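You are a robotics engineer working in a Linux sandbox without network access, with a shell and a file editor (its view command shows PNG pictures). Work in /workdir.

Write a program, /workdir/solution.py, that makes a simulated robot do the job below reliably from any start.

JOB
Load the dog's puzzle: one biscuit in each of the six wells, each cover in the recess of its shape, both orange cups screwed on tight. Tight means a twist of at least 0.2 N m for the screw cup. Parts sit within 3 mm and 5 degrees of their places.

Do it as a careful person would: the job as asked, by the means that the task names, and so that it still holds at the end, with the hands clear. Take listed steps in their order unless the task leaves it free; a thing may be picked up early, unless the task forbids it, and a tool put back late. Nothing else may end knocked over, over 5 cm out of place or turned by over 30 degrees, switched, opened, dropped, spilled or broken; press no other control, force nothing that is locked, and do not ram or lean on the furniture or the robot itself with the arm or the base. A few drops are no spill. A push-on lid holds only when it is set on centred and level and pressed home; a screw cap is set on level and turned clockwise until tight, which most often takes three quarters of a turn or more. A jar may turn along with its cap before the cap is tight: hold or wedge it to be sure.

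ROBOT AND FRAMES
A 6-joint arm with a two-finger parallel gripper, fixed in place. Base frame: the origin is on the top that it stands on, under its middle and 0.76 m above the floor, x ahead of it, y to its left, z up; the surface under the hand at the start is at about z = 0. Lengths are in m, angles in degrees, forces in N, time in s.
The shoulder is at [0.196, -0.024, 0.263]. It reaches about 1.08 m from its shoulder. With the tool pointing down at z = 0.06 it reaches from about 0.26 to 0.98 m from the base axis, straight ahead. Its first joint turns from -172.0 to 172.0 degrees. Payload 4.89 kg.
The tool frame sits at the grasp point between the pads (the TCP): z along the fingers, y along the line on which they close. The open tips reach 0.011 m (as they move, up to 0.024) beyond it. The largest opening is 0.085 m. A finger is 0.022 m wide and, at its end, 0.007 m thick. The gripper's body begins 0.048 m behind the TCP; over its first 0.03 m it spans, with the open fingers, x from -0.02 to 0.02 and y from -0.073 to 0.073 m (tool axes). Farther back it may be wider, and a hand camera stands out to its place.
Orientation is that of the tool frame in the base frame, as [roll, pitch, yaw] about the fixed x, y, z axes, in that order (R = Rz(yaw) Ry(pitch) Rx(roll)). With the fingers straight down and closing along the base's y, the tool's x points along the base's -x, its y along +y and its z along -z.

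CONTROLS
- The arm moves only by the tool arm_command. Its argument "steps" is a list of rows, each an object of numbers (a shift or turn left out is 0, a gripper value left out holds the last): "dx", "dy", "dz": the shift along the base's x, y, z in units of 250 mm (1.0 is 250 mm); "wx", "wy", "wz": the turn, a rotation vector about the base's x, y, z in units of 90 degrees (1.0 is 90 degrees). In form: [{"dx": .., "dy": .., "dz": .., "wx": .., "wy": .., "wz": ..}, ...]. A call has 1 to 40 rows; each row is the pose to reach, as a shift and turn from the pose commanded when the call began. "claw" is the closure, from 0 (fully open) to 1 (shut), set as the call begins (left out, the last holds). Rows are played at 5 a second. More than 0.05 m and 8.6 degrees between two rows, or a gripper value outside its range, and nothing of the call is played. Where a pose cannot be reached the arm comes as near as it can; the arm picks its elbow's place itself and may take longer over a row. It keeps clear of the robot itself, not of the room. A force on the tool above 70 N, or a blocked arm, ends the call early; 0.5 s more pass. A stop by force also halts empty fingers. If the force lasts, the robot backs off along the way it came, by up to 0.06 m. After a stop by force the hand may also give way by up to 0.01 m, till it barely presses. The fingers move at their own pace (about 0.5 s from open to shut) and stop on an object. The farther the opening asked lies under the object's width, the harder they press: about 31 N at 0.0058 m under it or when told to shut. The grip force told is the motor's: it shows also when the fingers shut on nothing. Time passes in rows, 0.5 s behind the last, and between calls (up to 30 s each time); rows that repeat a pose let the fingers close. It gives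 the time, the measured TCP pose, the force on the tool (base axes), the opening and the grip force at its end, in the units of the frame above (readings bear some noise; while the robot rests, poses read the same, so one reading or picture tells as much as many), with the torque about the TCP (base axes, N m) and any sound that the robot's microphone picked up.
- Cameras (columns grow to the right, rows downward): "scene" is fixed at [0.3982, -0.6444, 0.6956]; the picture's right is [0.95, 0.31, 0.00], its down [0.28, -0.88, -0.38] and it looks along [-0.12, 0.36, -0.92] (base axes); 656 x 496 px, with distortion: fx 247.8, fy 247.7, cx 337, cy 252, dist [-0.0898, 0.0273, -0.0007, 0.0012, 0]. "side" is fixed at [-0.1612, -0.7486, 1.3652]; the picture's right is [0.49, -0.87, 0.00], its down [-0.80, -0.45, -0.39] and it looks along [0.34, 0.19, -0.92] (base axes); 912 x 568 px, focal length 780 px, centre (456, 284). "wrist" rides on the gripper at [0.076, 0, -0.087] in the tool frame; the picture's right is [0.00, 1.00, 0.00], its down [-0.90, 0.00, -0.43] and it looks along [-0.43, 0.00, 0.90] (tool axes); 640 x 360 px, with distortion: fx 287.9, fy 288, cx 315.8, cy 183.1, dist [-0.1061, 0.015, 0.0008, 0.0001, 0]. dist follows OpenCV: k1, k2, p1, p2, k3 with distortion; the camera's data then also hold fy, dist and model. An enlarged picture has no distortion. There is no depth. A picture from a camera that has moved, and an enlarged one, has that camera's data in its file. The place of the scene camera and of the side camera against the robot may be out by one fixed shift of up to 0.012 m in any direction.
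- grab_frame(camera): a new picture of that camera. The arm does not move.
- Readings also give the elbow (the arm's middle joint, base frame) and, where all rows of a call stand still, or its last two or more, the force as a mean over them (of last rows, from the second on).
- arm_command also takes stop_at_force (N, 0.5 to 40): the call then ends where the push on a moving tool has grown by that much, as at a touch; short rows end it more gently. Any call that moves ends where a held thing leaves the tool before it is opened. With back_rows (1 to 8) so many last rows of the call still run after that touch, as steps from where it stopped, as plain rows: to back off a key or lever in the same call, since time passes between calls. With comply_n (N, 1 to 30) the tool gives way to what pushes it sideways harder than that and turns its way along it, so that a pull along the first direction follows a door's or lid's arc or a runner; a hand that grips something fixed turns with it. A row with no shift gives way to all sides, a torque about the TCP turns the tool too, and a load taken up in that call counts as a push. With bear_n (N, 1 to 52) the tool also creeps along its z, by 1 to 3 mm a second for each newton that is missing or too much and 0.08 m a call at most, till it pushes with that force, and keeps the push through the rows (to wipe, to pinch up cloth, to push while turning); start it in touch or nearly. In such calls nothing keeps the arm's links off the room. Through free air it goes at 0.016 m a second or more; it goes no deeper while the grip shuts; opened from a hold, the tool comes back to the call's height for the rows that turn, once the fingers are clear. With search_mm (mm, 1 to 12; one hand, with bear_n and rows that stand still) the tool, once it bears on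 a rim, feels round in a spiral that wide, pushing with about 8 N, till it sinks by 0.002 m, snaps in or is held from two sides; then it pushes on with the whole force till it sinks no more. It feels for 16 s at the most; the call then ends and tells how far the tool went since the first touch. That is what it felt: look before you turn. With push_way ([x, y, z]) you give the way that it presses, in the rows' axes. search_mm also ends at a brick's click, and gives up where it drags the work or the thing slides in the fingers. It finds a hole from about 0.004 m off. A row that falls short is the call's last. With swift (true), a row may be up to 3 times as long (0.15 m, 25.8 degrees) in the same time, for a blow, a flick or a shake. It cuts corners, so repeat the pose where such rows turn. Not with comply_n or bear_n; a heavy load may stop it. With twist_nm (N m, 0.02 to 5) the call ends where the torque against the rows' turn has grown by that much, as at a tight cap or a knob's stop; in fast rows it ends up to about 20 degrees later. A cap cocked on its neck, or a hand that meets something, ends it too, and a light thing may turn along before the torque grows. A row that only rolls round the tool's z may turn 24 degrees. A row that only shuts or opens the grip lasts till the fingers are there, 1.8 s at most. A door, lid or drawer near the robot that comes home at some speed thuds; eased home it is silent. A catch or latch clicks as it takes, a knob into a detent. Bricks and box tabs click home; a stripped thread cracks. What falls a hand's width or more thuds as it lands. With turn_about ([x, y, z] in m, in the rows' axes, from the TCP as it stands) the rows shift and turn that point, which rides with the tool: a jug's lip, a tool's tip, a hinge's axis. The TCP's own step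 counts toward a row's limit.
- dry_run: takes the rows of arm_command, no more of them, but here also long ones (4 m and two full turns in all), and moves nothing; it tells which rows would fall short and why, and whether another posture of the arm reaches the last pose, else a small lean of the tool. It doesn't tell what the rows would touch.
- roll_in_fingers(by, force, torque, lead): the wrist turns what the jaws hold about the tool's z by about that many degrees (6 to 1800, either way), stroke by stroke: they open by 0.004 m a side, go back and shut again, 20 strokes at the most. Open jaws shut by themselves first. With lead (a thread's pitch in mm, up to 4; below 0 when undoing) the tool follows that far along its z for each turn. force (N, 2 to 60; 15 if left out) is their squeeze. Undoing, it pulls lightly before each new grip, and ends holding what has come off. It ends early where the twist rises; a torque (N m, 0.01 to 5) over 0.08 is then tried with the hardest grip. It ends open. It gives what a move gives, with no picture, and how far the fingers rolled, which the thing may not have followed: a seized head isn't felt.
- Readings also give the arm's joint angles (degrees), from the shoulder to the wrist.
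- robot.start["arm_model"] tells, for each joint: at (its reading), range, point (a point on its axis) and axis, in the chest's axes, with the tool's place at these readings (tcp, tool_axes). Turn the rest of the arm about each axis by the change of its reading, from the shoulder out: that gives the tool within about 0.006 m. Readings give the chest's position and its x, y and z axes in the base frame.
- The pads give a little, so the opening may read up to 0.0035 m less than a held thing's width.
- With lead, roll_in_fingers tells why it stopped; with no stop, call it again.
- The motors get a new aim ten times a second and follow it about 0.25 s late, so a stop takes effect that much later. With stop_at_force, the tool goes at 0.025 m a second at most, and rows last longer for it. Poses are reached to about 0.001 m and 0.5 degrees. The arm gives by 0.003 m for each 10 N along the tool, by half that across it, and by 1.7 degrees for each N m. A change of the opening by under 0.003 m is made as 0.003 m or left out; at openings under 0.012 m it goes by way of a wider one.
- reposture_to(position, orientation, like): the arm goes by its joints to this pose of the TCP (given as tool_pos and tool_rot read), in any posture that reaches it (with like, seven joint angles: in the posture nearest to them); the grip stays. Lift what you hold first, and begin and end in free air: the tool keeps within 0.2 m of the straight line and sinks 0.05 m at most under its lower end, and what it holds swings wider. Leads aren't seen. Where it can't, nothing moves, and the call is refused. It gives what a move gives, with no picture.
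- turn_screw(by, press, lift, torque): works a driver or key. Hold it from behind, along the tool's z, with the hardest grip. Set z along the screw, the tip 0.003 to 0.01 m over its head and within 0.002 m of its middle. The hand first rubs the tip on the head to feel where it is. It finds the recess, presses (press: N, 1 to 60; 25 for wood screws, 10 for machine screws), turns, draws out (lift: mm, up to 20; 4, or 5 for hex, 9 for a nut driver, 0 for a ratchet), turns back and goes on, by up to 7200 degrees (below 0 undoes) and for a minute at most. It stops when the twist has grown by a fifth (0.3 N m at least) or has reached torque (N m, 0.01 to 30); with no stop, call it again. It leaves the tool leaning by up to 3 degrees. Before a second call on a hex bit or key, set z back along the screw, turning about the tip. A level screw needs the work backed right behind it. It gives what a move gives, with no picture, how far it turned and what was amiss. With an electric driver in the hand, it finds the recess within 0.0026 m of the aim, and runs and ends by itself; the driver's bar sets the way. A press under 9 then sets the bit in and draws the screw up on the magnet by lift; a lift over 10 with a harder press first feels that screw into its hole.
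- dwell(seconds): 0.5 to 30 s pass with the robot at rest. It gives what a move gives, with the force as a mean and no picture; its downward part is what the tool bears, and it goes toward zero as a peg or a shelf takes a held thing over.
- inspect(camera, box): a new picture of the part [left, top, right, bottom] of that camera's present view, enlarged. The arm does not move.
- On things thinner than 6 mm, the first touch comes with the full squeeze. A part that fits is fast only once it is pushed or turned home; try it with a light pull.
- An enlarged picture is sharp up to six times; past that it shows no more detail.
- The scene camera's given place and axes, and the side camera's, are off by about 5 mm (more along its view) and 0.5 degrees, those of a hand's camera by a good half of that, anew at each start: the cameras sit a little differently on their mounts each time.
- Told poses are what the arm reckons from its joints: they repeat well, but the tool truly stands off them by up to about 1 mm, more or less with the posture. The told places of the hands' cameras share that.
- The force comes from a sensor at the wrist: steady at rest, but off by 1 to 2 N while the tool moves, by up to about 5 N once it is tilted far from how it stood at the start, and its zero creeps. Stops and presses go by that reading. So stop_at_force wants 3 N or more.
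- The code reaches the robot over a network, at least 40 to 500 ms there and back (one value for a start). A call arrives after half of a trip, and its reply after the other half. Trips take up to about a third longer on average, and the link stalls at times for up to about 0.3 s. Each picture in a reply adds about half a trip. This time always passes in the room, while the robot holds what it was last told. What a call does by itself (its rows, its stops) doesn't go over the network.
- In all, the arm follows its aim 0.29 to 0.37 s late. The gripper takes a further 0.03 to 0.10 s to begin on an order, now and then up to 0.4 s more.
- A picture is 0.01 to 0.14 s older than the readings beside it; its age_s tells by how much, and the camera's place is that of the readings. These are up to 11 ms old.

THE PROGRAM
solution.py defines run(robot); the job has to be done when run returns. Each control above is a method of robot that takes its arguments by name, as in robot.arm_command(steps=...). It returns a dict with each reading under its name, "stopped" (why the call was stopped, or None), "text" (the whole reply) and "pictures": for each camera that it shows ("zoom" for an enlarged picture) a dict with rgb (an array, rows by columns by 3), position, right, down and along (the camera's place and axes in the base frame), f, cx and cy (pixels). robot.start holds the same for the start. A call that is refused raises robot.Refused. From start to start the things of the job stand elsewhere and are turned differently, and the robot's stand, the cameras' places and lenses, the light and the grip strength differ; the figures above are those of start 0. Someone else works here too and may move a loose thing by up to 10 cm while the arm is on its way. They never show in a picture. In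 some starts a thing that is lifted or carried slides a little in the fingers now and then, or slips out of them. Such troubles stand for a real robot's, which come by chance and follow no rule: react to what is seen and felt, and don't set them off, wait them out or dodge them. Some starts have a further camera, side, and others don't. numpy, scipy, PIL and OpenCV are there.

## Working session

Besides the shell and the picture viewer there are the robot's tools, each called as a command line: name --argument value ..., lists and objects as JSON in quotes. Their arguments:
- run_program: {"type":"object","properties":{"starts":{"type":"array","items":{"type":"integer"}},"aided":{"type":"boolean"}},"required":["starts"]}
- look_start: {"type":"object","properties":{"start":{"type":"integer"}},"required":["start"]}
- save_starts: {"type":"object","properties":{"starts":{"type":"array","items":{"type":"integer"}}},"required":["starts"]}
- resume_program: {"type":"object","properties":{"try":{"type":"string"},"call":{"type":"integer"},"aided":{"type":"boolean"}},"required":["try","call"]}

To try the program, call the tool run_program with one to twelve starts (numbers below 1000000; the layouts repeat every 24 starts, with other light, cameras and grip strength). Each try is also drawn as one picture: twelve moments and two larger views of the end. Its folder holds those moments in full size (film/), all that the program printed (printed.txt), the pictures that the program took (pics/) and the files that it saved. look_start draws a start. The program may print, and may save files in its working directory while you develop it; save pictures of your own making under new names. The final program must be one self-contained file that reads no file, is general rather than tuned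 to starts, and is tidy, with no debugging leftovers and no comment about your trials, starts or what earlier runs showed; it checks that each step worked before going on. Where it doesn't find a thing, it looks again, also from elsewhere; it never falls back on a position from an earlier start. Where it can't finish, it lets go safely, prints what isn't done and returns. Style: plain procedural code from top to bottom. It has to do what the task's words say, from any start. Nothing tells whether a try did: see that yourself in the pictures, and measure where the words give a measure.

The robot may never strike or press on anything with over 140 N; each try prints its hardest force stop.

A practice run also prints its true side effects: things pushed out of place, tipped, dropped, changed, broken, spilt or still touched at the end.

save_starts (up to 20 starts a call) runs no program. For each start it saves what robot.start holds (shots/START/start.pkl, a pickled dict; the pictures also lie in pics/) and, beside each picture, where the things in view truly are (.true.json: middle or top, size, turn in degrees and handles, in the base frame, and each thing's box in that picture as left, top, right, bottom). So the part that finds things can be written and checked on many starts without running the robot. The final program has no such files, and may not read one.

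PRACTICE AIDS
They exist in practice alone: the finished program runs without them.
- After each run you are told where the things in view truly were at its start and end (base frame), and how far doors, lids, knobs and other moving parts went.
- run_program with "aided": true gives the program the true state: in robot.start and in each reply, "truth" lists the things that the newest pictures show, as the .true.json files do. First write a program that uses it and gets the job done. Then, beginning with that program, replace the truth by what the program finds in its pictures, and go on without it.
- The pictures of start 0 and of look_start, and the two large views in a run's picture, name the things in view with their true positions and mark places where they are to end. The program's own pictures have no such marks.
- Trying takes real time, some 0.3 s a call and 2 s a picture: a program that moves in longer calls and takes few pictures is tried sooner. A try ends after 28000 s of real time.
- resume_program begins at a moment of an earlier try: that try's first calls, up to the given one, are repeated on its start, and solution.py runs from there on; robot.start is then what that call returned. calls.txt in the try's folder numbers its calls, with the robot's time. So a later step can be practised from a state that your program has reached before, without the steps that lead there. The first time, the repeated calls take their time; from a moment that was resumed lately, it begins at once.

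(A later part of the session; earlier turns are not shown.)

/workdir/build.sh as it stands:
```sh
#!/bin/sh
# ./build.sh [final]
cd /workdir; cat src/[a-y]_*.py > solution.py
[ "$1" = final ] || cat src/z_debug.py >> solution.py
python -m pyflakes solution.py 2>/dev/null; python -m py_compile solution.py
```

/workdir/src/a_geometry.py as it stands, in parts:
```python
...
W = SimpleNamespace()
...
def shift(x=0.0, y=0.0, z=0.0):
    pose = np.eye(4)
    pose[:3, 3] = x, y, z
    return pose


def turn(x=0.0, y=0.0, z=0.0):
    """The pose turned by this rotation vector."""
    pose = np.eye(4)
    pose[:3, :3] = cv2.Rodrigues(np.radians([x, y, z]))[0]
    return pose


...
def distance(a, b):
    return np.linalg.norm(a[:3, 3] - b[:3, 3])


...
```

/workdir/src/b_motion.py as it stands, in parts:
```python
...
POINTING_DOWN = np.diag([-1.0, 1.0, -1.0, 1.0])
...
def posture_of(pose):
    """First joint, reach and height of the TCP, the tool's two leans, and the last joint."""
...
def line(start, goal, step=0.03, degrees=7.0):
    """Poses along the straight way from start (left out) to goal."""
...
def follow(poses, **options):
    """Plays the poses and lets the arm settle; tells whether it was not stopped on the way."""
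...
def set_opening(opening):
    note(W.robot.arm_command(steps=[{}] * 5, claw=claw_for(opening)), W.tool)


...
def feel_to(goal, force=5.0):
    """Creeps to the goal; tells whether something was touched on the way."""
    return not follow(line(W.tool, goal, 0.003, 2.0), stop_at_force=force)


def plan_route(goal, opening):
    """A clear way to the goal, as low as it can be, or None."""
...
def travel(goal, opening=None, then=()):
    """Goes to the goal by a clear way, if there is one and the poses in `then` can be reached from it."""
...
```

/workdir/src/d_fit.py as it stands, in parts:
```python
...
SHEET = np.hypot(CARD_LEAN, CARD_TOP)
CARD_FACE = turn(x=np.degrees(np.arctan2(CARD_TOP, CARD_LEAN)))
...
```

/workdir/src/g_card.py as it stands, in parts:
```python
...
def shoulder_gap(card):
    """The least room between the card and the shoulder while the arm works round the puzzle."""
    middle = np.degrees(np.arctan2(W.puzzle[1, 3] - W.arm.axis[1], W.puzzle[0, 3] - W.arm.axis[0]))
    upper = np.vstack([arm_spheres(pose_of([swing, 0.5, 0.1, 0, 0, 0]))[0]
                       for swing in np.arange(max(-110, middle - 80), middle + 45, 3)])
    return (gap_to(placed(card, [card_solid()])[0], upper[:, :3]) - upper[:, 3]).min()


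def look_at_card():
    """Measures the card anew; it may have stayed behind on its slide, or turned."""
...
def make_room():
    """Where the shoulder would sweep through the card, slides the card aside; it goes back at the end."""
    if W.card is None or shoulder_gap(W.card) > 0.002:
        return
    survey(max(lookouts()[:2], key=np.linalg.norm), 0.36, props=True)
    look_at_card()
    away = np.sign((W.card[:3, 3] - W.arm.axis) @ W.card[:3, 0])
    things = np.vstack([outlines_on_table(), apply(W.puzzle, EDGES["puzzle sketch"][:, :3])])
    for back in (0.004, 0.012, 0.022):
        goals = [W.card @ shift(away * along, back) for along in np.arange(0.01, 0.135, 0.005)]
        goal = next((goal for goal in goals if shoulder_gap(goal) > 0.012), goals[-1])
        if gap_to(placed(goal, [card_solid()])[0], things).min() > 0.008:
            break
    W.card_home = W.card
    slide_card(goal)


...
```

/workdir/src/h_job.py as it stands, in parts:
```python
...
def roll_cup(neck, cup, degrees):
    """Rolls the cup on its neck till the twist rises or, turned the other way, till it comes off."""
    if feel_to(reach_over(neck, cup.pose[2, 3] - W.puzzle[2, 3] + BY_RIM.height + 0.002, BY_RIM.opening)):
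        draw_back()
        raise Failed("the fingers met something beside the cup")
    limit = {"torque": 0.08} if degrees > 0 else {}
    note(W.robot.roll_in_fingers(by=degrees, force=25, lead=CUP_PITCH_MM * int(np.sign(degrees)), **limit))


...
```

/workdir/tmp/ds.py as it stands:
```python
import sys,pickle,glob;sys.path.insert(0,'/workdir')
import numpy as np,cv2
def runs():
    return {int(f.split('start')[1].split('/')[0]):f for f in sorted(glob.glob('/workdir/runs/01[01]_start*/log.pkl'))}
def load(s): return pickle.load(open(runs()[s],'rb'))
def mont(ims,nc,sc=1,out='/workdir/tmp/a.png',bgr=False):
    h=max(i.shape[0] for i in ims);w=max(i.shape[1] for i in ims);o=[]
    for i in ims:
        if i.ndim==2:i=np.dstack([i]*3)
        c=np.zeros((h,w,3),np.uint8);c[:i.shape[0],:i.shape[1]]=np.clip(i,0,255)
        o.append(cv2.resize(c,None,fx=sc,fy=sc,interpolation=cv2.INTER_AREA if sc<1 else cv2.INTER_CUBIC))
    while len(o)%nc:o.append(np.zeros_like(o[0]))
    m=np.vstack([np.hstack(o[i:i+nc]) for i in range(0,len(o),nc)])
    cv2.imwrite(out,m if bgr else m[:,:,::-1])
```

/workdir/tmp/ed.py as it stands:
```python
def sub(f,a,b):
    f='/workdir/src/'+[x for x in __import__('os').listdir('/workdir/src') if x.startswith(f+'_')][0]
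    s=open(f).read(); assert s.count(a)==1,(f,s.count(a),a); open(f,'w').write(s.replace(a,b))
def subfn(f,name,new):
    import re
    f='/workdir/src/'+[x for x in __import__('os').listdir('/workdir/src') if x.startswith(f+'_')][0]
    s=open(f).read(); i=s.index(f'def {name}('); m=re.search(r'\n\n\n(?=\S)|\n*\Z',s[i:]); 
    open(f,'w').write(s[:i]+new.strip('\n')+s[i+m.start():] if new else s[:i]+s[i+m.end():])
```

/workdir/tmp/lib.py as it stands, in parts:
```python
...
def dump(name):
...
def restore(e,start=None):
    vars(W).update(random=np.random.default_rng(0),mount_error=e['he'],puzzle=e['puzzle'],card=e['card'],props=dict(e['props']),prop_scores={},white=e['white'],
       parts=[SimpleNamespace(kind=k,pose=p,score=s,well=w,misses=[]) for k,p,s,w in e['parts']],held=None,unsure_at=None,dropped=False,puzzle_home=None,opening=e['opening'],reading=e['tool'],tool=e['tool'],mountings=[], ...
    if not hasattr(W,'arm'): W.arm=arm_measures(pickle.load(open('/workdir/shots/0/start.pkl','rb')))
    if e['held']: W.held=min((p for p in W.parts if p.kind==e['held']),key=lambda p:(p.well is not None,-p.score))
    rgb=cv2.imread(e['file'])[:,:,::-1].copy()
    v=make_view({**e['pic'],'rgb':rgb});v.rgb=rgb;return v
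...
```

```bash
cd /workdir && for s in 108 117 118 131; do echo == $s; grep -E 'roll_in|top_over .*neck|twist_tight (T|F)|FAILED screw' runs/019_start$s/log.txt | sed -E 's/.*tool_pos: (\[[^]]*\]).*fingers rolled: ([0-9.-]+) strokes: ([0-9]+)(.{0,90}).*/\1 \2 \3 \4/'; done; grep -A60 -m1 'screw_cup far neck' runs/019_start117/log.txt | tail -32 | cut -c1-200; grep -A24 'roll_in' runs/019_start117/log.txt | sed -n 26,110p | cut -c1-200
```

```text
== 108
[0.469, -0.3038, 0.0671] 15.0 2  stopped: the twist at the wrist rose to the torque asked for
   -> twist_tight False
  top_over far neck 5.2
  FAILED screw_cup the cup is not screwed down tight
[0.4676, -0.3035, 0.0609] 445.0 5  stopped: the twist at the wrist rose to the torque asked for
   -> twist_tight True
  top_over far neck 0.2
[0.4681, -0.3924, 0.0617] 482.0 6  stopped: the twist at the wrist rose to the torque asked for
   -> twist_tight True
  top_over near neck -0.0
== 117
[0.5175, -0.2612, 0.0667] 28.0 2  stopped: the twist at the wrist rose to the torque asked for
   -> twist_tight False
  top_over far neck 4.4
  FAILED screw_cup the cup is not screwed down tight
[0.5168, -0.2605, 0.0638] 115.0 4  stopped: the twist at the wrist rose to the torque asked for
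   -> twist_tight False
  top_over far neck 2.9
  FAILED screw_cup the cup is not screwed down tight
[0.5158, -0.2597, 0.0607] 271.0 5  stopped: the twist at the wrist rose to the torque asked for
   -> twist_tight True
  top_over far neck -0.5
[0.517, -0.3491, 0.0612] 463.0 5  stopped: the twist at the wrist rose to the torque asked for
   -> twist_tight True
  top_over near neck -1.1
== 118
[0.5836, 0.151, 0.0682] 16.0 2  stopped: the twist at the wrist rose to the torque asked for
   -> twist_tight False
  top_over far neck 5.5
  FAILED screw_cup the cup is not screwed down tight
[0.5817, 0.1516, 0.0607] 452.0 6  stopped: the twist at the wrist rose to the torque asked for
   -> twist_tight True
  top_over far neck -0.1
[0.6455, 0.0885, 0.0607] 468.0 5  stopped: the twist at the wrist rose to the torque asked for
   -> twist_tight True
  top_over near neck 0.3
== 131
[0.5458, 0.1873, 0.0653] 190.0 5  stopped: the twist at the wrist rose to the torque asked for
   -> twist_tight False
  top_over far neck 2.7
  FAILED screw_cup the cup is not screwed down tight
[0.5449, 0.1873, 0.0604] 272.0 5  stopped: the twist at the wrist rose to the torque asked for
   -> twist_tight True
  top_over far neck -0.8
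[0.6077, 0.1238, 0.0612] 511.0 6  stopped: the twist at the wrist rose to the torque asked for
   -> twist_tight True
  top_over near neck -0.3
    refine puzzle (<518.0 -307.6 -0.5 y0.6 t0.0>,0.8462)
    refine puzzle (<518.0 -307.5 -0.4 y0.6 t0.0>,0.8462)
   -> line_up <517.7 -262.2 65.9 y150.6 t0.0>
  feel_to True goal <517.7 -262.2 65.9 y150.6 t0.0> at <517.4 -261.2 68.7 y150.4 t0.3> F [0.2, -0.1, 1.4]
  set_opening 0.0760 -> 0.0759 0.2N
  feel_to False goal <517.6 -262.5 65.9 y150.6 t0.0> at <517.6 -262.5 65.9 y150.6 t0.0> F [-0.2, -0.2, 0.9]
  !! #373 roll_in_fingers tool_pos: [0.5175, -0.2612, 0.0667] mean force: [0.3, -0.52, 0.48] moment: [0.05, 0.03, -0.01] opening: 0.072 grasp_force: 0.0 fingers rolled: 28.0 strokes: 2 stopped: the tw
  [679s #373] twist_tight
   set_opening 0.0000 -> 0.0585 23.6N
   bear [0.5173, -0.2609, 0.067] 122.9 [0.04, 0.01, -0.02] [-2.32, 1.8, 9.57] 
   bear [0.5172, -0.261, 0.067] 119.9 [0.08, 0.1, 0.05] [-1.63, 1.48, 9.19] 
   bear [0.5172, -0.261, 0.0669] 116.9 [0.1, 0.03, 0.05] [-2.31, 1.45, 10.51] 
   bear [0.5172, -0.261, 0.0669] 114.0 [0.19, 0.04, 0.05] [-1.69, 0.98, 9.31] 
   bear [0.5172, -0.261, 0.0669] 110.9 [0.07, 0.06, 0.04] [-1.67, 1.34, 9.54] 
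   bear [0.5172, -0.2611, 0.0668] 107.9 [0.07, -0.08, 0.05] [-2.31, 1.29, 9.5] 
   bear [0.5171, -0.2611, 0.0668] 105.0 [0.0, 0.06, 0.04] [-1.78, 1.44, 9.1] 
   bear [0.5171, -0.2612, 0.0667] 102.0 [-0.04, 0.04, 0.04] [-2.32, 1.54, 9.0] 
   bear [0.5171, -0.2612, 0.0666] 98.9 [0.07, 0.0, 0.05] [-2.48, 0.99, 9.83] 
   bear [0.5171, -0.2613, 0.0665] 96.0 [0.17, -0.2, 0.05] [-2.96, 0.94, 8.76] 
   bear [0.5171, -0.2613, 0.0665] 93.0 [0.07, 0.02, 0.04] [-2.57, 1.36, 10.27] 
   bear [0.517, -0.2613, 0.0664] 90.0 [0.12, -0.01, 0.05] [-2.6, 1.07, 10.4] 
   bear [0.517, -0.2614, 0.0664] 87.1 [0.08, 0.06, 0.05] [-2.53, 1.4, 10.93] 
   bear [0.517, -0.2614, 0.0663] 84.0 [0.03, -0.07, 0.05] [-4.73, 0.87, 9.48] 
   bear [0.517, -0.2614, 0.0663] 81.0 [0.05, -0.01, 0.05] [-5.43, 0.28, 9.04] 
   bear [0.5168, -0.2616, 0.0664] 77.8 [0.15, -0.04, 0.03] [-5.84, 0.13, 9.2] 
   bear [0.5168, -0.2616, 0.0664] 74.8 [0.14, 0.08, 0.03] [-5.24, 0.41, 10.3] 
   set_opening 0.0760 -> 0.0759 0.1N
   -> twist_tight False
   refine puzzle (<517.5 -306.3 -0.4 y1.0 t0.0>,0.8621)
   refine puzzle (<517.4 -306.3 -0.2 y1.0 t0.0>,0.8621)
   feel_to True goal <516.7 -261.3 77.5 y76.0 t0.0> at <516.3 -260.0 87.9 y75.7 t0.1> F [-0.3, -0.2, 1.2]
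  top_over far neck 4.4
--
  !! #406 roll_in_fingers tool_pos: [0.5168, -0.2605, 0.0638] mean force: [0.38, -0.36, 0.02] moment: [0.0, 0.1, -0.01] opening: 0.072 grasp_force: 0.0 fingers rolled: 115.0 strokes: 4 stopped: the tw
  [752s #406] twist_tight
   set_opening 0.0000 -> 0.0585 23.5N
   bear [0.5167, -0.2605, 0.0641] 140.8 [-0.07, 0.07, -0.02] [-2.25, 2.07, 9.79] 
   bear [0.5167, -0.2605, 0.0641] 137.9 [0.08, -0.01, 0.04] [-2.38, 1.43, 9.74] 
   bear [0.5167, -0.2605, 0.064] 135.0 [0.07, -0.01, 0.04] [-2.65, 1.51, 9.94] 
   bear [0.5167, -0.2606, 0.064] 131.9 [0.09, 0.12, 0.06] [-2.0, 1.58, 10.0] 
   bear [0.5166, -0.2606, 0.0639] 128.9 [0.09, -0.02, 0.04] [-2.47, 1.39, 8.95] 
   bear [0.5166, -0.2606, 0.0639] 126.0 [0.19, 0.06, 0.04] [-3.06, 1.26, 10.59] 
   bear [0.5166, -0.2607, 0.0639] 122.9 [0.11, -0.05, 0.04] [-3.15, 1.45, 9.5] 
   bear [0.5166, -0.2607, 0.0639] 120.0 [0.11, 0.02, 0.03] [-2.6, 1.2, 9.12] 
   bear [0.5166, -0.2608, 0.0638] 116.8 [0.15, -0.15, 0.02] [-3.17, 1.19, 8.63] 
   bear [0.5165, -0.2608, 0.0637] 114.0 [-0.11, 0.03, 0.04] [-2.9, 2.24, 10.6] 
   bear [0.5165, -0.2608, 0.0637] 111.0 [0.09, -0.01, 0.04] [-3.06, 1.4, 10.31] 
   bear [0.5165, -0.2609, 0.0637] 107.8 [0.11, 0.0, 0.04] [-3.05, 1.4, 10.41] 
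   bear [0.5164, -0.2609, 0.0637] 104.9 [0.09, -0.03, 0.05] [-3.23, 1.64, 10.98] 
   bear [0.5164, -0.2609, 0.0636] 102.0 [0.13, -0.2, 0.01] [-3.49, 1.43, 9.71] 
   bear [0.5164, -0.2609, 0.0636] 98.8 [0.07, -0.05, 0.04] [-3.2, 1.9, 9.9] 
   bear [0.5161, -0.2607, 0.0635] 95.9 [0.07, 0.01, 0.07] [-3.17, 1.83, 10.48] 
   bear [0.5161, -0.2607, 0.0635] 93.0 [0.04, -0.02, 0.05] [-2.88, 2.15, 10.46] 
   set_opening 0.0760 -> 0.0759 0.0N
   -> twist_tight False
   refine puzzle (<516.6 -305.7 -0.1 y1.2 t0.0>,0.8333)
   refine puzzle (<516.6 -305.8 -0.3 y1.2 t0.0>,0.8333)
   feel_to True goal <515.7 -260.8 77.4 y91.2 t0.0> at <515.9 -259.8 86.3 y90.9 t0.2> F [-0.3, -0.5, 1.5]
--
  !! #439 roll_in_fingers tool_pos: [0.5158, -0.2597, 0.0607] mean force: [-0.18, -0.39, 0.16] moment: [0.06, -0.05, -0.02] opening: 0.0733 grasp_force: 0.1 fingers rolled: 271.0 strokes: 5 stopped: t
  [838s #439] twist_tight
   set_opening 0.0000 -> 0.0588 23.6N
   bear [0.5158, -0.2597, 0.0609] 156.1 [0.06, 0.0, -0.01] [-2.35, 1.56, 9.48] 
   bear [0.5157, -0.2597, 0.0609] 153.3 [0.05, 0.08, 0.17] [-2.2, 1.72, 10.56] 
   bear [0.5157, -0.2597, 0.0609] 150.6 [0.05, 0.08, 0.24] [-2.07, 1.43, 9.82] 
   bear [0.5157, -0.2597, 0.0609] 147.4 [0.15, 0.03, 0.26] [-2.72, 1.07, 10.45] 
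   bear [0.5157, -0.2596, 0.0608] 144.7 [-0.05, 0.08, 0.32] [-1.97, 1.6, 9.07] 
   set_opening 0.0760 -> 0.0759 0.0N
   -> twist_tight True
   refine puzzle (<516.3 -305.2 -0.2 y1.4 t0.0>,0.8571)
   refine puzzle (<516.3 -305.3 -0.4 y1.4 t0.0>,0.8571)
   feel_to True goal <515.3 -260.3 77.4 y151.4 t0.0> at <515.3 -259.9 82.9 y151.1 t0.4> F [-1.0, 0.0, 1.6]
  top_over far neck -0.5
 set_opening 0.0150 -> 0.0148 0.1N
 [859s #453] screw_cup near neck
  [859s #453] take cup
   [859s #453] survey [ 723.4 -272.    10. ] 0.2
    look_at True [-31.6   0.8   0.1  14.8  -2.4  -9. ]
    note_parts cup(723,-272 0.84)
    -> survey True
    search cup (v457) (<724.2 -272.1 9.6 y168.2 t1.1>,0.8334)
    refine cup (<723.8 -271.7 10.5 y168.3 t2.7>,0.8571)
    search cup (v457) (<724.6 -272.2 10.0 y168.4 t0.0>,0.8348)
    refine cup (<724.4 -272.2 10.0 y168.3 t0.0>,0.8571)
--
  !! #479 roll_in_fingers tool_pos: [0.517, -0.3491, 0.0612] mean force: [-0.25, -0.27, 0.41] moment: [0.0, -0.05, 0.0] opening: 0.0733 grasp_force: 0.0 fingers rolled: 463.0 strokes: 5 stopped: the t
  [941s #479] twist_tight
   set_opening 0.0000 -> 0.0588 23.2N
   bear [0.5166, -0.3488, 0.0615] 37.9 [0.09, 0.11, 0.01] [-1.44, 1.51, 8.74] 
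   bear [0.5166, -0.3488, 0.0614] 35.1 [0.18, 0.09, 0.16] [-1.97, 1.57, 10.6] 
   bear [0.5166, -0.3487, 0.0613] 32.3 [0.02, -0.04, 0.21] [-2.4, 1.68, 9.15] 
   bear [0.5166, -0.3487, 0.0612] 29.3 [0.11, 0.07, 0.23] [-2.44, 2.16, 10.56] 
   bear [0.5166, -0.3488, 0.0612] 26.2 [0.06, 0.04, 0.28] [-2.17, 1.68, 9.54] 
   bear [0.5166, -0.3488, 0.0611] 23.7 [0.07, 0.07, 0.32] [-2.29, 2.14, 10.44] 
   bear [0.5166, -0.3488, 0.0611] 20.7 [0.08, 0.04, 0.31] [-2.12, 1.86, 10.1] 
   bear [0.5167, -0.3488, 0.061] 17.7 [0.12, -0.06, 0.3] [-2.61, 1.57, 10.49] 
   bear [0.5169, -0.3486, 0.0608] 14.9 [0.03, -0.01, 0.49] [-2.58, 3.02, 9.18] 
   set_opening 0.0760 -> 0.0759 0.1N
   -> twist_tight True
   refine puzzle (<515.8 -304.4 -0.1 y1.0 t0.0>,0.8286)
   refine puzzle (<515.9 -304.4 0.1 y1.0 t0.0>,0.8286)
   feel_to True goal <516.7 -349.4 77.9 y16.0 t0.0> at <517.0 -348.5 82.8 y16.2 t0.1> F [-1.1, -0.3, 1.4]
  top_over near neck -1.1
 set_opening 0.0150 -> 0.0148 0.1N
 [968s #497] slide_card <412.8 -130.5 0.0 y-1.3 t0.0>
  look_at True [-40.9   0.5   0.4  30.1  15.6  51.5]
  look_at True [-63.6   0.3   0.4  18.5  28.5  28.3]
  search card (v500,v503) (<516.6 -128.3 0.0 y-1.5 t0.0>,0.3723)
  refine card (<517.5 -129.1 0.0 y-1.4 t0.0>,0.5182)
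  feel_to False goal <521.3 21.2 262.5 y178.6 t29.5> at <521.3 21.2 262.5 y178.6 t29.5> F [-0.8, -1.2, 0.1]
```

```bash
cd /workdir/tmp && cat > e2.py <<'E'
from ed import *
subfn('g','slide_card','''
def outward(card):
    """1 if the card's x axis points away from the robot, else -1."""
    return np.sign((card[:3, 3] - W.arm.axis) @ card[:3, 0])


def slide_card(goal):
    """Pinches the card's top edge, as near its middle as the arm can, and slides the card to the goal."""
    for _ in range(3):
        if not look_at_card():
            continue
        if distance(W.card, goal) < 0.008:
            return
        card, way = W.card, goal[:3, 3] - W.card[:3, 3]
        for along, yaw in product(outward(card) * np.array([0, 0.045, 0.09]), (0, 180)):
            edge = card @ CARD_FACE @ shift(along, SHEET - 0.002, -0.0015)
            pinch = edge @ turn(x=-90) @ turn(z=yaw) @ POINTING_DOWN
            if travel(pinch @ shift(z=-0.045), 0.035, then=[pinch, shift(*way) @ pinch]):
                if not feel_to(pinch, 3.0):
                    set_opening(0.0)
                    feel_to(shift(*way) @ W.tool, 10.0)
                    W.card = shift(*(W.tool - pinch)[:2, 3]) @ card
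                    set_opening(0.035)
                follow(line(W.tool, W.tool @ shift(z=-0.06), 0.015))
                break
    if not look_at_card() or distance(W.card, goal) > 0.02:
        print("The card could not be slid to its place.")
''')
sub('g','''    away = np.sign((W.card[:3, 3] - W.arm.axis) @ W.card[:3, 0])
''','')
sub('g','W.card @ shift(away * along, back) for along in np.arange(0.01, 0.135, 0.005)','W.card @ shift(outward(W.card) * along, back) for along in np.arange(0.01, 0.155, 0.005)')
sub('h','{"torque": 0.08}','{"torque": 0.14}')
E
python e2.py; cat > t29.py <<'E'
from lib import *
D=dump('019_start115')
e=[e for e in D if e['n']==42][0]; v=restore(e)
for a in np.arange(0.12,0.17,0.005): print(a,shoulder_gap(W.card@shift(a,0.004)))
card=W.card
for along in (0,.045,.09):
  for yaw in (0,180):
    pinch = card @ CARD_FACE @ shift(along, SHEET - 0.002, -0.0015)@ turn(x=-90) @ turn(z=yaw) @ POINTING_DOWN
    print(along,yaw,posture_of(pinch),posture_of(shift(*(card[:3,0]*.15))@pinch),plan_route(pinch@shift(z=-.045),0.035) is not None)
E
python t29.py; cd ..; ./build.sh
```

```text
0.12 -0.013689513373715614
0.125 -0.00868951337371561
0.13 -0.0036895133737154945
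0.135 0.00131048662628451
0.14 0.006310486626284514
0.14500000000000002 0.011310486626284408
0.15000000000000002 0.016310486626284412
0.15500000000000003 0.021310486626284528
0.16000000000000003 0.026310486626284532
0.16500000000000004 0.031310486626284426
0.17000000000000004 0.03631048662628454
0 0 [ 51.14   0.31   0.26   0.15 -29.51   0.31] [ 51.05   0.46   0.26   0.1  -29.51   0.21] True
0 180 [  51.14    0.31    0.26    0.15  -29.51 -179.69] [  51.05    0.46    0.26    0.1   -29.51 -179.79] False
0.045 0 [ 51.11   0.36   0.26   0.14 -29.51   0.27] [ 51.04   0.51   0.26   0.1  -29.51   0.19] True
0.045 180 [  51.11    0.36    0.26    0.14  -29.51 -179.73] [  51.04    0.51    0.26    0.1   -29.51 -179.81] False
0.09 0 [ 51.08   0.4    0.26   0.12 -29.51   0.24] [ 51.02   0.55   0.26   0.09 -29.51   0.18] True
0.09 180 [  51.08    0.4     0.26    0.12  -29.51 -179.76] [  51.02    0.55    0.26    0.09  -29.51 -179.82] False
```

run_program --starts '[139,120,121,122,123,124,125,126]' --aided true

```text
start 139: the program ran to its end; ended at 925 s after 460 calls; force stops 0; side effects: none; picture: runs/020_start139/film.png
truly, at the start (base frame, m): dog puzzle middle [0.634, 0.029, 0.024], turned 121.0 degrees; bone biscuit middle [0.366, -0.048, 0.016], turned -150.0 degrees; bone biscuit middle [0.442, -0.043, 0.016], turned -76.0 degrees; bone biscuit middle [0.254, -0.213, 0.012], turned -99.0 degrees; bone biscuit middle [0.493, -0.137, 0.006], turned -73.0 degrees; bone biscuit middle [0.397, -0.111, 0.016], turned 24.0 degrees; bone biscuit middle [0.414, -0.207, 0.006], turned -153.0 degrees; square cover middle [0.868, 0.37, 0.026], turned 45.0 degrees; pentagon cover middle [0.629, 0.315, 0.026], turned -29.0 degrees; round cover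 middle [0.767, 0.301, 0.026], turned 29.0 degrees; hexagon cover middle [0.794, 0.443, 0.026], turned 45.0 degrees; screw cup middle [0.82, 0.185, 0.012], turned -100.0 degrees; screw cup middle [0.723, 0.373, 0.022], turned 45.0 degrees; pillar candle middle [0.369, 0.548, 0.047], turned 46.0 degrees; dinner plate middle [0.587, 0.587, 0.013], turned 135.0 degrees; pillar candle middle [0.296, 0.496, 0.067], turned 44.0 degrees
truly, at the end (base frame, m): dog puzzle middle [0.632, 0.028, 0.024], turned 120.0 degrees; bone biscuit middle [0.716, -0.025, 0.015], turned -117.0 degrees; bone biscuit middle [0.545, 0.078, 0.015], turned -45.0 degrees; bone biscuit middle [0.594, 0.006, 0.015], turned -30.0 degrees; bone biscuit middle [0.671, 0.051, 0.015], turned -55.0 degrees; bone biscuit middle [0.627, 0.129, 0.015], turned 64.0 degrees; bone biscuit middle [0.64, -0.07, 0.015], turned -121.0 degrees; square cover middle [0.638, -0.07, 0.045], turned 30.0 degrees; pentagon cover middle [0.55, 0.084, 0.045], turned -23.0 degrees; round cover middle [0.716, -0.025, 0.045], turned 7.0 degrees; hexagon cover middle [0.626, 0.127, 0.045], turned 61.0 degrees; screw cup middle [0.593, 0.005, 0.048], turned 66.0 degrees; screw cup middle [0.671, 0.051, 0.048], turned -147.0 degrees; leaflet middle [0.286, 0.219, 0.133], turned 50.0 degrees; pepper mill middle [0.229, 0.445, 0.09], turned 145.0 degrees
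At the hexagon well: the fingers missed the biscuit.
The puzzle is loaded.

start 120: the program ran to its end; ended at 697 s after 388 calls; force stops 0; side effects: none; picture: runs/020_start120/film.png
truly, at the start (base frame, m): dog puzzle middle [0.329, -0.508, 0.024], turned -85.0 degrees; bone biscuit middle [0.331, -0.182, 0.016], turned 133.0 degrees; bone biscuit middle [0.204, -0.285, 0.006], turned -162.0 degrees; bone biscuit middle [0.41, -0.092, 0.016], turned -1.0 degrees; bone biscuit middle [0.229, -0.089, 0.011], turned -92.0 degrees; bone biscuit middle [0.232, -0.166, 0.015], turned 57.0 degrees; bone biscuit middle [0.285, -0.239, 0.016], turned 74.0 degrees; square cover middle [0.298, -0.925, 0.026], turned -90.0 degrees; pentagon cover middle [0.323, -0.714, 0.026], turned -8.0 degrees; round cover middle [0.319, -0.802, 0.026], turned -172.0 degrees; hexagon cover middle [0.402, -0.925, 0.026], turned -90.0 degrees; screw cup middle [0.208, -0.767, 0.012], turned -128.0 degrees; screw cup middle [0.402, -0.825, 0.022], turned -90.0 degrees
truly, at the end (base frame, m): dog puzzle middle [0.328, -0.505, 0.024], turned -86.0 degrees; bone biscuit middle [0.379, -0.59, 0.015], turned 128.0 degrees; bone biscuit middle [0.283, -0.508, 0.015], turned -133.0 degrees; bone biscuit middle [0.29, -0.595, 0.015], turned -55.0 degrees; bone biscuit middle [0.276, -0.421, 0.015], turned -83.0 degrees; bone biscuit middle [0.367, -0.415, 0.015], turned 97.0 degrees; bone biscuit middle [0.374, -0.503, 0.015], turned 66.0 degrees; square cover middle [0.366, -0.414, 0.045], turned -86.0 degrees; pentagon cover middle [0.38, -0.587, 0.045], turned -14.0 degrees; round cover middle [0.277, -0.421, 0.045], turned 176.0 degrees; hexagon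 cover middle [0.289, -0.596, 0.045], turned -147.0 degrees; screw cup middle [0.283, -0.508, 0.048], turned 12.0 degrees; screw cup middle [0.373, -0.502, 0.048], turned 99.0 degrees; leaflet middle [0.6, -0.478, 0.133], turned -89.0 degrees; biscuit board middle [0.335, -0.196, 0.005], turned -91.0 degrees; cover board middle [0.35, -0.825, 0.005], turned -90.0 degrees
The puzzle is loaded.

start 121: the program ran to its end; ended at 808 s after 418 calls; force stops 0; side effects: none; picture: runs/020_start121/film.png
truly, at the start (base frame, m): dog puzzle middle [0.513, -0.367, 0.024], turned 1.0 degrees; bone biscuit middle [0.11, -0.329, 0.016], turned 96.0 degrees; bone biscuit middle [0.117, -0.415, 0.016], turned 132.0 degrees; bone biscuit middle [0.325, -0.491, 0.006], turned -80.0 degrees; bone biscuit middle [0.187, -0.464, 0.012], turned 114.0 degrees; bone biscuit middle [0.165, -0.307, 0.016], turned -40.0 degrees; bone biscuit middle [0.27, -0.493, 0.006], turned 21.0 degrees; square cover middle [0.925, -0.402, 0.026], turned 0.0 degrees; pentagon cover middle [0.737, -0.306, 0.026], turned -44.0 degrees; round cover middle [0.825, -0.402, 0.026], turned 0.0 degrees; hexagon cover middle [0.925, -0.298, 0.026], turned 0.0 degrees; screw cup middle [0.732, -0.45, 0.022], turned 137.0 degrees; screw cup middle [0.825, -0.298, 0.022], turned 0.0 degrees; biscuit board middle [0.215, -0.35, 0.005], turned 0.0 degrees
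truly, at the end (base frame, m): dog puzzle middle [0.511, -0.365, 0.024], turned 0.0 degrees; bone biscuit middle [0.598, -0.411, 0.015], turned 152.0 degrees; bone biscuit middle [0.511, -0.32, 0.015], turned -178.0 degrees; bone biscuit middle [0.424, -0.321, 0.015], turned -62.0 degrees; bone biscuit middle [0.423, -0.411, 0.015], turned 153.0 degrees; bone biscuit middle [0.599, -0.32, 0.015], turned 4.0 degrees; bone biscuit middle [0.506, -0.408, 0.015], turned 70.0 degrees; square cover middle [0.423, -0.319, 0.045], turned 0.0 degrees; pentagon cover middle [0.599, -0.317, 0.045], turned 0.0 degrees; round cover middle [0.423, -0.41, 0.045], turned -31.0 degrees; hexagon cover middle [0.599, -0.41, 0.045], turned 0.0 degrees; screw cup middle [0.511, -0.41, 0.048], turned -52.0 degrees; screw cup middle [0.51, -0.32, 0.048], turned 156.0 degrees; leaflet middle [0.493, -0.103, 0.133], turned -6.0 degrees
The puzzle is loaded.

start 122: the program crashed; ended at 1500 s after 758 calls; force stops 0; side effects: none; picture: runs/020_start122/film.png
truly, at the start (base frame, m): dog puzzle middle [0.58, -0.35, 0.024], turned 180.0 degrees; bone biscuit middle [0.8, -0.238, 0.011], turned 12.0 degrees; bone biscuit middle [0.751, -0.341, 0.012], turned 105.0 degrees; bone biscuit middle [0.874, -0.253, 0.016], turned 92.0 degrees; bone biscuit middle [0.934, -0.295, 0.016], turned 4.0 degrees; bone biscuit middle [1.05, -0.241, 0.006], turned 157.0 degrees; bone biscuit middle [0.896, -0.363, 0.016], turned 169.0 degrees; square cover middle [0.175, -0.298, 0.026], turned 180.0 degrees; pentagon cover middle [0.365, -0.437, 0.026], turned 95.0 degrees; round cover middle [0.333, -0.206, 0.016], turned 98.0 degrees; hexagon cover middle [0.175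, -0.402, 0.026], turned 180.0 degrees; screw cup middle [0.375, -0.298, 0.022], turned 180.0 degrees; screw cup middle [0.216, -0.474, 0.018], turned -2.0 degrees
truly, at the end (base frame, m): dog puzzle middle [0.58, -0.35, 0.024], turned -180.0 degrees; bone biscuit middle [0.58, -0.31, 0.015], turned 5.0 degrees; bone biscuit middle [0.751, -0.341, 0.012], turned 105.0 degrees; bone biscuit middle [0.492, -0.394, 0.015], turned 65.0 degrees; bone biscuit middle [0.58, -0.394, 0.015], turned -25.0 degrees; bone biscuit middle [1.056, -0.253, 0.006], turned 159.0 degrees; bone biscuit middle [0.492, -0.305, 0.015], turned 154.0 degrees; square cover middle [0.175, -0.298, 0.026], turned -180.0 degrees; pentagon cover middle [0.489, -0.396, 0.045], turned 108.0 degrees; round cover middle [0.333, -0.206, 0.016], turned 98.0 degrees; hexagon cover middle [0.175, -0.402, 0.026], turned -180.0 degrees; screw cup middle [0.375, -0.298, 0.022], turned -180.0 degrees; screw cup middle [0.216, -0.474, 0.018], turned -2.0 degrees; cover board middle [0.275, -0.35, 0.005], turned -180.0 degrees; leaflet middle [0.687, -0.594, 0.133], turned -179.0 degrees; pillar candle middle [0.399, -0.756, 0.047], turned -178.0 degrees
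ed the biscuit.
At the round well: the fingers missed the biscuit.
At the round well: the fingers missed the biscuit.
At the round well: the fingers missed the biscuit.
At the round well: the fingers missed the biscuit.
At the round well: the fingers missed the biscuit.
At the round well: the fingers missed the biscuit.
At the square well: the fingers missed the biscuit.
At the square well: the fingers missed the biscuit.
At the square well: the fingers missed the biscuit.
At the square well: the fingers missed the biscuit.
At the square well: the fingers missed the biscuit.
At the square well: the fingers missed the biscuit.
At the square well: the fingers missed the biscuit.
At the round well: the fingers missed the biscuit.
At the round well: the fingers missed the biscuit.
At the round well: the fingers missed the biscuit.
At the round well: the fingers missed the biscuit.
At the round well: the fingers missed the biscuit.
At the round well: the fingers missed the biscuit.
At the round well: the fingers missed the biscuit.
Traceback (most recent call last):
  File "solution.py", line 1672, in run
    try: _run(_Robot(robot))
         ~~~~^^^^^^^^^^^^^^^
  File "solution.py", line 1587, in run
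    step()
    ~~~~^^
  File "solution.py", line 1585, in <lambda>
    for step in (lambda: load_puzzle(undone), tidy_hand, put_card_back, lambda: rise(0.06)):
                         ~~~~~~~~~~~^^^^^^^^
  File "solution.py", line 1570, in load_puzzle
    if ("biscuit", well) not in undone and attempt(fit_cover, well):
                                           ~~~~~~~^^^^^^^^^^^^^^^^^
  File "solution.py", line 1545, in attempt
    tidy_hand()
    ~~~~~~~~~^^
  File "solution.py", line 1208, in tidy_hand
    set_opening(W.opening + 0.015)
    ~~~~~~~~~~~^^^^^^^^^^^^^^^^^^^
  File "solution.py", line 1616, in f
    try: r = g(*a, **k)
             ~^^^^^^^^^
  File "solution.py", line 395, in set_opening
    note(W.robot.arm_command(steps=[{}] * 5, claw=claw_for(opening)), W.tool)
         ~~~~~~~~~~~~~~~~~~~^^^^^^^^^^^^^^^^^^^^^^^^^^^^^^^^^^^^^^^^
  File "solution.py", line 1657, in f
    if W.reply.get("t", 0) > 1500: raise RuntimeError("dev time cap")
                                   ^^^^^^^^^^^^^^^^^^^^^^^^^^^^^^^^^^
RuntimeError: dev time cap

start 123: the program ran to its end; ended at 837 s after 392 calls; force stops 0; side effects: dog biscuit0 broken; picture: runs/020_start123/film.png
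truly, at the start (base frame, m): dog puzzle middle [0.369, 0.074, 0.024], turned 141.0 degrees; bone biscuit middle [0.118, 0.168, 0.006], turned -57.0 degrees; bone biscuit middle [0.09, 0.41, 0.012], turned -43.0 degrees; bone biscuit middle [0.175, 0.376, 0.016], turned -35.0 degrees; bone biscuit middle [0.052, 0.311, 0.016], turned -6.0 degrees; bone biscuit middle [0.136, 0.323, 0.016], turned 160.0 degrees; bone biscuit middle [0.002, 0.35, 0.006], turned -87.0 degrees; square cover middle [0.476, -0.185, 0.016], turned 130.0 degrees; pentagon cover middle [0.633, 0.001, 0.026], turned -39.0 degrees; round cover middle [0.587, -0.129, 0.026], turned -146.0 degrees; hexagon cover middle [0.726, -0.158, 0.026], turned -45.0 degrees; screw cup middle [0.511, -0.09, 0.022], turned -45.0 degrees; screw cup middle [0.655, -0.087, 0.022], turned -45.0 degrees; leaflet middle [0.585, 0.299, 0.133], turned -43.0 degrees; pepper mill middle [0.716, 0.404, 0.09], turned 54.0 degrees; pillar candle middle [0.773, 0.337, 0.067], turned -45.0 degrees
truly, at the end (base frame, m): dog puzzle middle [0.368, 0.076, 0.024], turned 139.0 degrees; bone biscuit middle [0.333, 0.168, 0.015], turned -63.0 degrees; bone biscuit middle [0.399, 0.11, 0.015], turned -103.0 degrees; bone biscuit middle [0.274, 0.101, 0.015], turned -67.0 degrees; bone biscuit middle [0.468, 0.053, 0.015], turned -98.0 degrees; bone biscuit middle [0.408, -0.016, 0.015], turned 82.0 degrees; bone biscuit middle [0.34, 0.042, 0.015], turned -156.0 degrees; square cover middle [0.407, -0.015, 0.045], turned 139.0 degrees; pentagon cover middle [0.273, 0.103, 0.045], turned -5.0 degrees; round cover middle [0.464, 0.054, 0.045], turned -122.0 degrees; hexagon cover middle [0.331, 0.168, 0.045], turned 20.0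 degrees; screw cup middle [0.339, 0.042, 0.048], turned 177.0 degrees; screw cup middle [0.398, 0.11, 0.048], turned 139.0 degrees; leaflet middle [0.585, 0.299, 0.133], turned -43.0 degrees; biscuit board middle [0.187, 0.308, 0.005], turned -45.0 degrees; cover board middle [0.619, -0.124, 0.005], turned -45.0 degrees
The puzzle is loaded.

start 124: the program ran to its end; ended at 770 s after 421 calls; force stops 0; side effects: none; picture: runs/020_start124/film.png
truly, at the start (base frame, m): dog puzzle middle [0.51, -0.354, 0.024], turned -179.0 degrees; bone biscuit middle [0.042, -0.255, 0.006], turned 115.0 degrees; bone biscuit middle [0.312, -0.361, 0.016], turned -52.0 degrees; bone biscuit middle [0.252, -0.233, 0.016], turned -169.0 degrees; bone biscuit middle [0.316, -0.3, 0.016], turned 103.0 degrees; bone biscuit middle [0.162, -0.361, 0.015], turned -66.0 degrees; bone biscuit middle [0.107, -0.348, 0.016], turned -133.0 degrees; square cover middle [0.925, -0.302, 0.026], turned 0.0 degrees; pentagon cover middle [0.766, -0.397, 0.016], turned -174.0 degrees; round cover middle [0.825, -0.302, 0.026], turned 0.0 degrees; hexagon cover middle [0.925, -0.198, 0.026], turned 0.0 degrees; screw cup middle [0.705, -0.289, 0.022], turned 23.0 degrees; screw cup middle [0.766, -0.174, 0.022], turned -149.0 degrees; leaflet middle [0.462, -0.007, 0.133], turned -7.0 degrees; pepper mill middle [0.524, 0.183, 0.09], turned 100.0 degrees; pillar candle middle [0.609, 0.18, 0.067], turned 2.0 degrees
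truly, at the end (base frame, m): dog puzzle middle [0.509, -0.353, 0.024], turned -180.0 degrees; bone biscuit middle [0.596, -0.308, 0.015], turned -180.0 degrees; bone biscuit middle [0.509, -0.397, 0.015], turned -25.0 degrees; bone biscuit middle [0.421, -0.399, 0.015], turned -146.0 degrees; bone biscuit middle [0.509, -0.305, 0.015], turned 140.0 degrees; bone biscuit middle [0.419, -0.308, 0.015], turned -26.0 degrees; bone biscuit middle [0.597, -0.397, 0.015], turned -85.0 degrees; square cover middle [0.597, -0.397, 0.045], turned 0.0 degrees; pentagon cover middle [0.421, -0.402, 0.045], turned -180.0 degrees; round cover middle [0.596, -0.307, 0.045], turned -23.0 degrees; hexagon cover middle [0.42, -0.308, 0.045], turned -60.0 degrees; screw cup middle [0.509, -0.398, 0.048], turned -173.0 degrees; screw cup middle [0.508, -0.308, 0.048], turned 7.0 degrees; leaflet middle [0.463, -0.005, 0.133], turned -7.0 degrees
The puzzle is loaded.

start 125: the program ran to its end; ended at 720 s after 370 calls; force stops 0; side effects: none; picture: runs/020_start125/film.png
truly, at the start (base frame, m): dog puzzle middle [0.256, -0.508, 0.024], turned 155.0 degrees; bone biscuit middle [0.247, -0.084, 0.016], turned 38.0 degrees; bone biscuit middle [0.224, -0.151, 0.012], turned -47.0 degrees; bone biscuit middle [0.413, -0.085, 0.016], turned 14.0 degrees; bone biscuit middle [0.223, -0.228, 0.012], turned -170.0 degrees; bone biscuit middle [0.381, -0.163, 0.016], turned 131.0 degrees; bone biscuit middle [0.325, -0.264, 0.016], turned 59.0 degrees; square cover middle [0.202, -0.807, 0.016], turned -42.0 degrees; pentagon cover middle [0.405, -0.725, 0.026], turned -90.0 degrees; round cover middle [0.298, -0.825, 0.026], turned -90.0 degrees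; hexagon cover middle [0.402, -0.925, 0.026], turned -90.0 degrees; screw cup middle [0.314, -0.744, 0.022], turned 8.0 degrees; screw cup middle [0.402, -0.825, 0.022], turned -90.0 degrees; leaflet middle [0.615, -0.476, 0.133], turned -93.0 degrees; biscuit board middle [0.338, -0.18, 0.005], turned -90.0 degrees
truly, at the end (base frame, m): dog puzzle middle [0.256, -0.507, 0.024], turned 152.0 degrees; bone biscuit middle [0.157, -0.506, 0.015], turned 6.0 degrees; bone biscuit middle [0.277, -0.468, 0.015], turned -87.0 degrees; bone biscuit middle [0.2, -0.427, 0.015], turned -20.0 degrees; bone biscuit middle [0.355, -0.507, 0.015], turned -149.0 degrees; bone biscuit middle [0.313, -0.587, 0.015], turned 97.0 degrees; bone biscuit middle [0.235, -0.549, 0.015], turned 47.0 degrees; square cover middle [0.313, -0.587, 0.045], turned -28.0 degrees; pentagon cover middle [0.159, -0.507, 0.045], turned -136.0 degrees; round cover middle [0.355, -0.508, 0.045], turned -68.0 degrees; hexagon cover middle [0.199, -0.426, 0.045], turned -147.0 degrees; screw cup middle [0.277, -0.467, 0.048], turned -172.0 degrees; screw cup middle [0.235, -0.546, 0.048], turned 94.0 degrees; cover board middle [0.35, -0.825, 0.005], turned -90.0 degrees; leaflet middle [0.615, -0.476, 0.133], turned -93.0 degrees; biscuit board middle [0.338, -0.18, 0.005], turned -90.0 degrees
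The puzzle is loaded.

start 126: the program ran to its end; ended at 793 s after 425 calls; force stops 0; side effects: none; picture: runs/020_start126/film.png
truly, at the start (base frame, m): dog puzzle middle [0.58, 0.156, 0.024], turned 45.0 degrees; bone biscuit middle [0.297, -0.106, 0.016], turned 91.0 degrees; bone biscuit middle [0.445, -0.115, 0.016], turned -27.0 degrees; bone biscuit middle [0.285, -0.174, 0.012], turned 52.0 degrees; bone biscuit middle [0.501, -0.109, 0.006], turned 134.0 degrees; bone biscuit middle [0.351, -0.158, 0.016], turned 86.0 degrees; bone biscuit middle [0.539, -0.071, 0.006], turned 16.0 degrees; square cover middle [0.709, 0.469, 0.021], turned -43.0 degrees; pentagon cover middle [0.645, 0.384, 0.023], turned -44.0 degrees; round cover middle [0.847, 0.212, 0.016], turned 69.0 degrees; hexagon cover middle [0.829, 0.479, 0.026], turned 45.0 degrees; screw cup middle [0.813, 0.311, 0.022], turned -5.0 degrees; screw cup middle [0.759, 0.408, 0.022], turned 45.0 degrees; leaflet middle [0.379, 0.281, 0.133], turned 44.0 degrees; cover board middle [0.795, 0.371, 0.005], turned 45.0 degrees
truly, at the end (base frame, m): dog puzzle middle [0.577, 0.154, 0.024], turned 43.0 degrees; bone biscuit middle [0.672, 0.181, 0.015], turned 135.0 degrees; bone biscuit middle [0.482, 0.126, 0.015], turned 17.0 degrees; bone biscuit middle [0.544, 0.062, 0.015], turned 138.0 degrees; bone biscuit middle [0.546, 0.187, 0.015], turned 163.0 degrees; bone biscuit middle [0.611, 0.247, 0.015], turned 137.0 degrees; bone biscuit middle [0.609, 0.121, 0.015], turned 40.0 degrees; square cover middle [0.482, 0.127, 0.045], turned -47.0 degrees; pentagon cover middle [0.612, 0.25, 0.045], turned -29.0 degrees; round cover middle [0.543,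 0.061, 0.045], turned 57.0 degrees; hexagon cover middle [0.671, 0.182, 0.045], turned 43.0 degrees; screw cup middle [0.607, 0.122, 0.048], turned 165.0 degrees; screw cup middle [0.546, 0.187, 0.048], turned -137.0 degrees; leaflet middle [0.377, 0.283, 0.133], turned 44.0 degrees
The puzzle is loaded.
```

```bash
cd /workdir; grep -nE 'approach|set_opening|FAILED|feel_to|load_bis|!!' runs/020_start122/log.txt | cut -c1-200 | sed -n 1,90p
```

```text
32: [82s #36] load_biscuit pentagon
43:   approach (ends,<872.4 -253.5 37.6 y2.4 t0.0>) [-26.4   0.8   0.    0.    0.  151.2]
49:   approach (ends,<872.5 -253.6 37.6 y2.5 t0.0>) [-26.4   0.8   0.    0.    0.  151.1]
50:   feel_to False goal <872.5 -253.6 37.6 y2.5 t0.0> at <872.5 -253.6 37.6 y2.5 t0.0> F [0.0, 0.0, 0.0]
51:   set_opening 0.0383 -> 0.0404 3.5N
62:  feel_to False goal <490.4 -394.2 59.5 y-29.9 t0.0> at <490.4 -394.2 59.5 y-29.9 t0.4> F [-0.6, 0.0, -0.2]
63:  set_opening 0.0530 -> 0.0528 0.0N
70: [122s #61] load_biscuit hexagon
81:   approach (ends,<894.5 -363.5 37.6 y79.1 t0.0>) [-32.    0.9   0.   -0.    0.   68.9]
87:   approach (ends,<894.7 -363.5 37.6 y79.1 t0.0>) [-32.    0.9   0.    0.    0.   68.9]
88:   feel_to False goal <894.7 -363.5 37.6 y79.1 t0.0> at <894.7 -363.5 37.6 y79.1 t0.0> F [0.1, -0.4, 0.1]
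89:   set_opening 0.0383 -> 0.0404 4.1N
100:  feel_to False goal <490.6 -305.7 59.6 y60.1 t0.0> at <490.6 -305.7 59.6 y60.1 t0.6> F [0.2, -0.6, -0.6]
101:  set_opening 0.0530 -> 0.0528 0.0N
108: [165s #86] load_biscuit far neck
119:   approach (ends,<932.3 -294.0 38.9 y94.5 t8.0>) [-25.2   0.9   0.   -4.   -6.9  60.1]
125:   approach (ends,<932.5 -293.9 38.9 y94.6 t8.0>) [-25.2   0.9   0.   -4.   -6.9  60. ]
126:   feel_to False goal <932.5 -293.9 38.9 y94.6 t8.0> at <932.5 -293.9 38.9 y94.6 t8.0> F [0.3, -0.4, -0.1]
127:   set_opening 0.0383 -> 0.04 5.2N
138:  feel_to False goal <579.7 -393.3 72.8 y60.2 t8.0> at <579.7 -393.3 72.8 y60.2 t8.0> F [0.3, -0.4, 0.1]
139:  set_opening 0.0530 -> 0.0528 0.0N
146: [210s #111] load_biscuit near neck
163:   approach (ends,<799.2 -233.1 31.0 y102.3 t9.4>) [-24.5   0.8   0.   -0.7  -9.4  53.5]
169:   approach (ends,<799.4 -232.9 30.9 y102.3 t9.9>) [-24.4   0.8   0.   -0.6  -9.9  53.7]
170:   feel_to False goal <799.4 -232.9 30.9 y102.3 t9.9> at <799.4 -232.9 30.9 y102.3 t9.9> F [0.2, -0.5, 0.3]
171:   set_opening 0.0383 -> 0.0404 3.1N
182:  feel_to False goal <578.9 -309.9 73.7 y90.2 t16.0> at <578.9 -309.9 73.7 y90.2 t16.0> F [-0.2, -0.7, -0.7]
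183:  set_opening 0.0530 -> 0.0528 0.0N
190: [253s #139] load_biscuit square
201:   approach (waist,<1042.6 -238.7 28.5 y157.0 t32.0>) [-21.    1.    0.  -32.   -1.    1.7]
207:   approach (waist,<1042.7 -238.6 28.5 y156.9 t32.0>) [-21.    1.    0.  -32.   -1.1   1.8]
208:   feel_to False goal <1042.7 -238.6 28.5 y156.9 t32.0> at <1042.7 -238.6 28.5 y156.9 t32.0> F [0.5, 0.4, -1.0]
209:   set_opening 0.0162 -> 0.0159 0.3N
210:   set_opening 0.0199 -> 0.02 0.1N
211:   set_opening 0.0139 -> 0.014 0.3N
212:   set_opening 0.0180 -> 0.018 0.0N
213:   set_opening 0.0116 -> 0.0128 2.4N
214:   set_opening 0.0168 -> 0.0168 0.0N
215:   set_opening 0.0094 -> 0.0128 7.2N
216:   set_opening 0.0168 -> 0.0164 0.0N
217:   set_opening 0.0320 -> 0.0324 0.1N
218:   FAILED take the fingers missed the biscuit
219: [296s #160] load_biscuit square
230:   approach (waist,<1043.4 -239.3 28.5 y155.9 t32.0>) [-20.9   1.    0.  -32.   -1.7   2.7]
236:   approach (waist,<1043.4 -239.2 28.5 y155.8 t32.0>) [-20.9   1.    0.  -32.   -1.8   2.8]
237:   feel_to False goal <1043.4 -239.2 28.5 y155.8 t32.0> at <1045.3 -239.5 29.1 y155.8 t32.3> F [0.0, -0.1, -1.3]
238:   set_opening 0.0162 -> 0.0164 0.3N
239:   set_opening 0.0204 -> 0.0204 0.1N
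240:   set_opening 0.0139 -> 0.0149 0.5N
241:   set_opening 0.0189 -> 0.0188 0.0N
242:   set_opening 0.0116 -> 0.0128 2.5N
243:   set_opening 0.0168 -> 0.0168 0.1N
244:   set_opening 0.0094 -> 0.0128 6.9N
245:   set_opening 0.0168 -> 0.0164 0.1N
246:   set_opening 0.0320 -> 0.0324 0.1N
247:   FAILED take the fingers missed the biscuit
248: [338s #181] load_biscuit square
259:   approach (waist,<1041.7 -238.9 29.5 y156.0 t48.0>) [-20.7   1.    0.  -48.   -2.4   2.2]
265:   approach (waist,<1041.7 -238.8 29.5 y156.0 t48.0>) [-20.7   1.    0.  -48.   -2.5   2.2]
266:   feel_to False goal <1041.7 -238.8 29.5 y156.0 t48.0> at <1041.7 -238.8 29.5 y156.0 t48.0> F [0.5, 0.3, -1.5]
267:   set_opening 0.0162 -> 0.0168 0.1N
268:   set_opening 0.0208 -> 0.0208 0.0N
269:   set_opening 0.0139 -> 0.0136 0.1N
270:   set_opening 0.0176 -> 0.0176 0.0N
271:   set_opening 0.0116 -> 0.0128 2.1N
272:   set_opening 0.0168 -> 0.0168 0.0N
273:   set_opening 0.0094 -> 0.0128 6.8N
274:   set_opening 0.0168 -> 0.0164 0.1N
275:   set_opening 0.0320 -> 0.0324 0.0N
276:   FAILED take the fingers missed the biscuit
277: [381s #202] load_biscuit square
297:   approach (waist,<1043.6 -240.4 28.5 y156.0 t32.0>) [-21.    1.    0.  -32.   -1.6   2.6]
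303:   approach (waist,<1043.7 -240.2 28.5 y155.9 t32.0>) [-20.9   1.    0.  -32.   -1.7   2.7]
304:   feel_to False goal <1043.7 -240.2 28.5 y155.9 t32.0> at <1043.7 -240.2 28.5 y155.9 t32.0> F [0.0, 0.1, -1.1]
305:   set_opening 0.0162 -> 0.0164 0.1N
306:   set_opening 0.0204 -> 0.0204 0.1N
307:   set_opening 0.0139 -> 0.0144 0.4N
308:   set_opening 0.0184 -> 0.0184 0.0N
309:   set_opening 0.0116 -> 0.0128 3.2N
310:   set_opening 0.0168 -> 0.0168 0.0N
311:   set_opening 0.0094 -> 0.0128 7.2N
312:   set_opening 0.0168 -> 0.0164 0.1N
313:   set_opening 0.0320 -> 0.0324 0.1N
314:   FAILED take the fingers missed the biscuit
315: [430s #227] load_biscuit square
326:   approach (waist,<1041.4 -240.3 29.5 y156.0 t48.0>) [-20.8   1.    0.  -48.   -2.4   2.2]
332:   approach (waist,<1041.4 -240.2 29.5 y155.9 t48.0>) [-20.8   1.    0.  -48.   -2.4   2.2]
333:   feel_to False goal <1041.4 -240.2 29.5 y155.9 t48.0> at <1041.4 -240.2 29.5 y155.9 t48.0> F [0.0, 0.6, -1.4]
334:   set_opening 0.0162 -> 0.0168 0.1N
335:   set_opening 0.0208 -> 0.0208 0.1N
```

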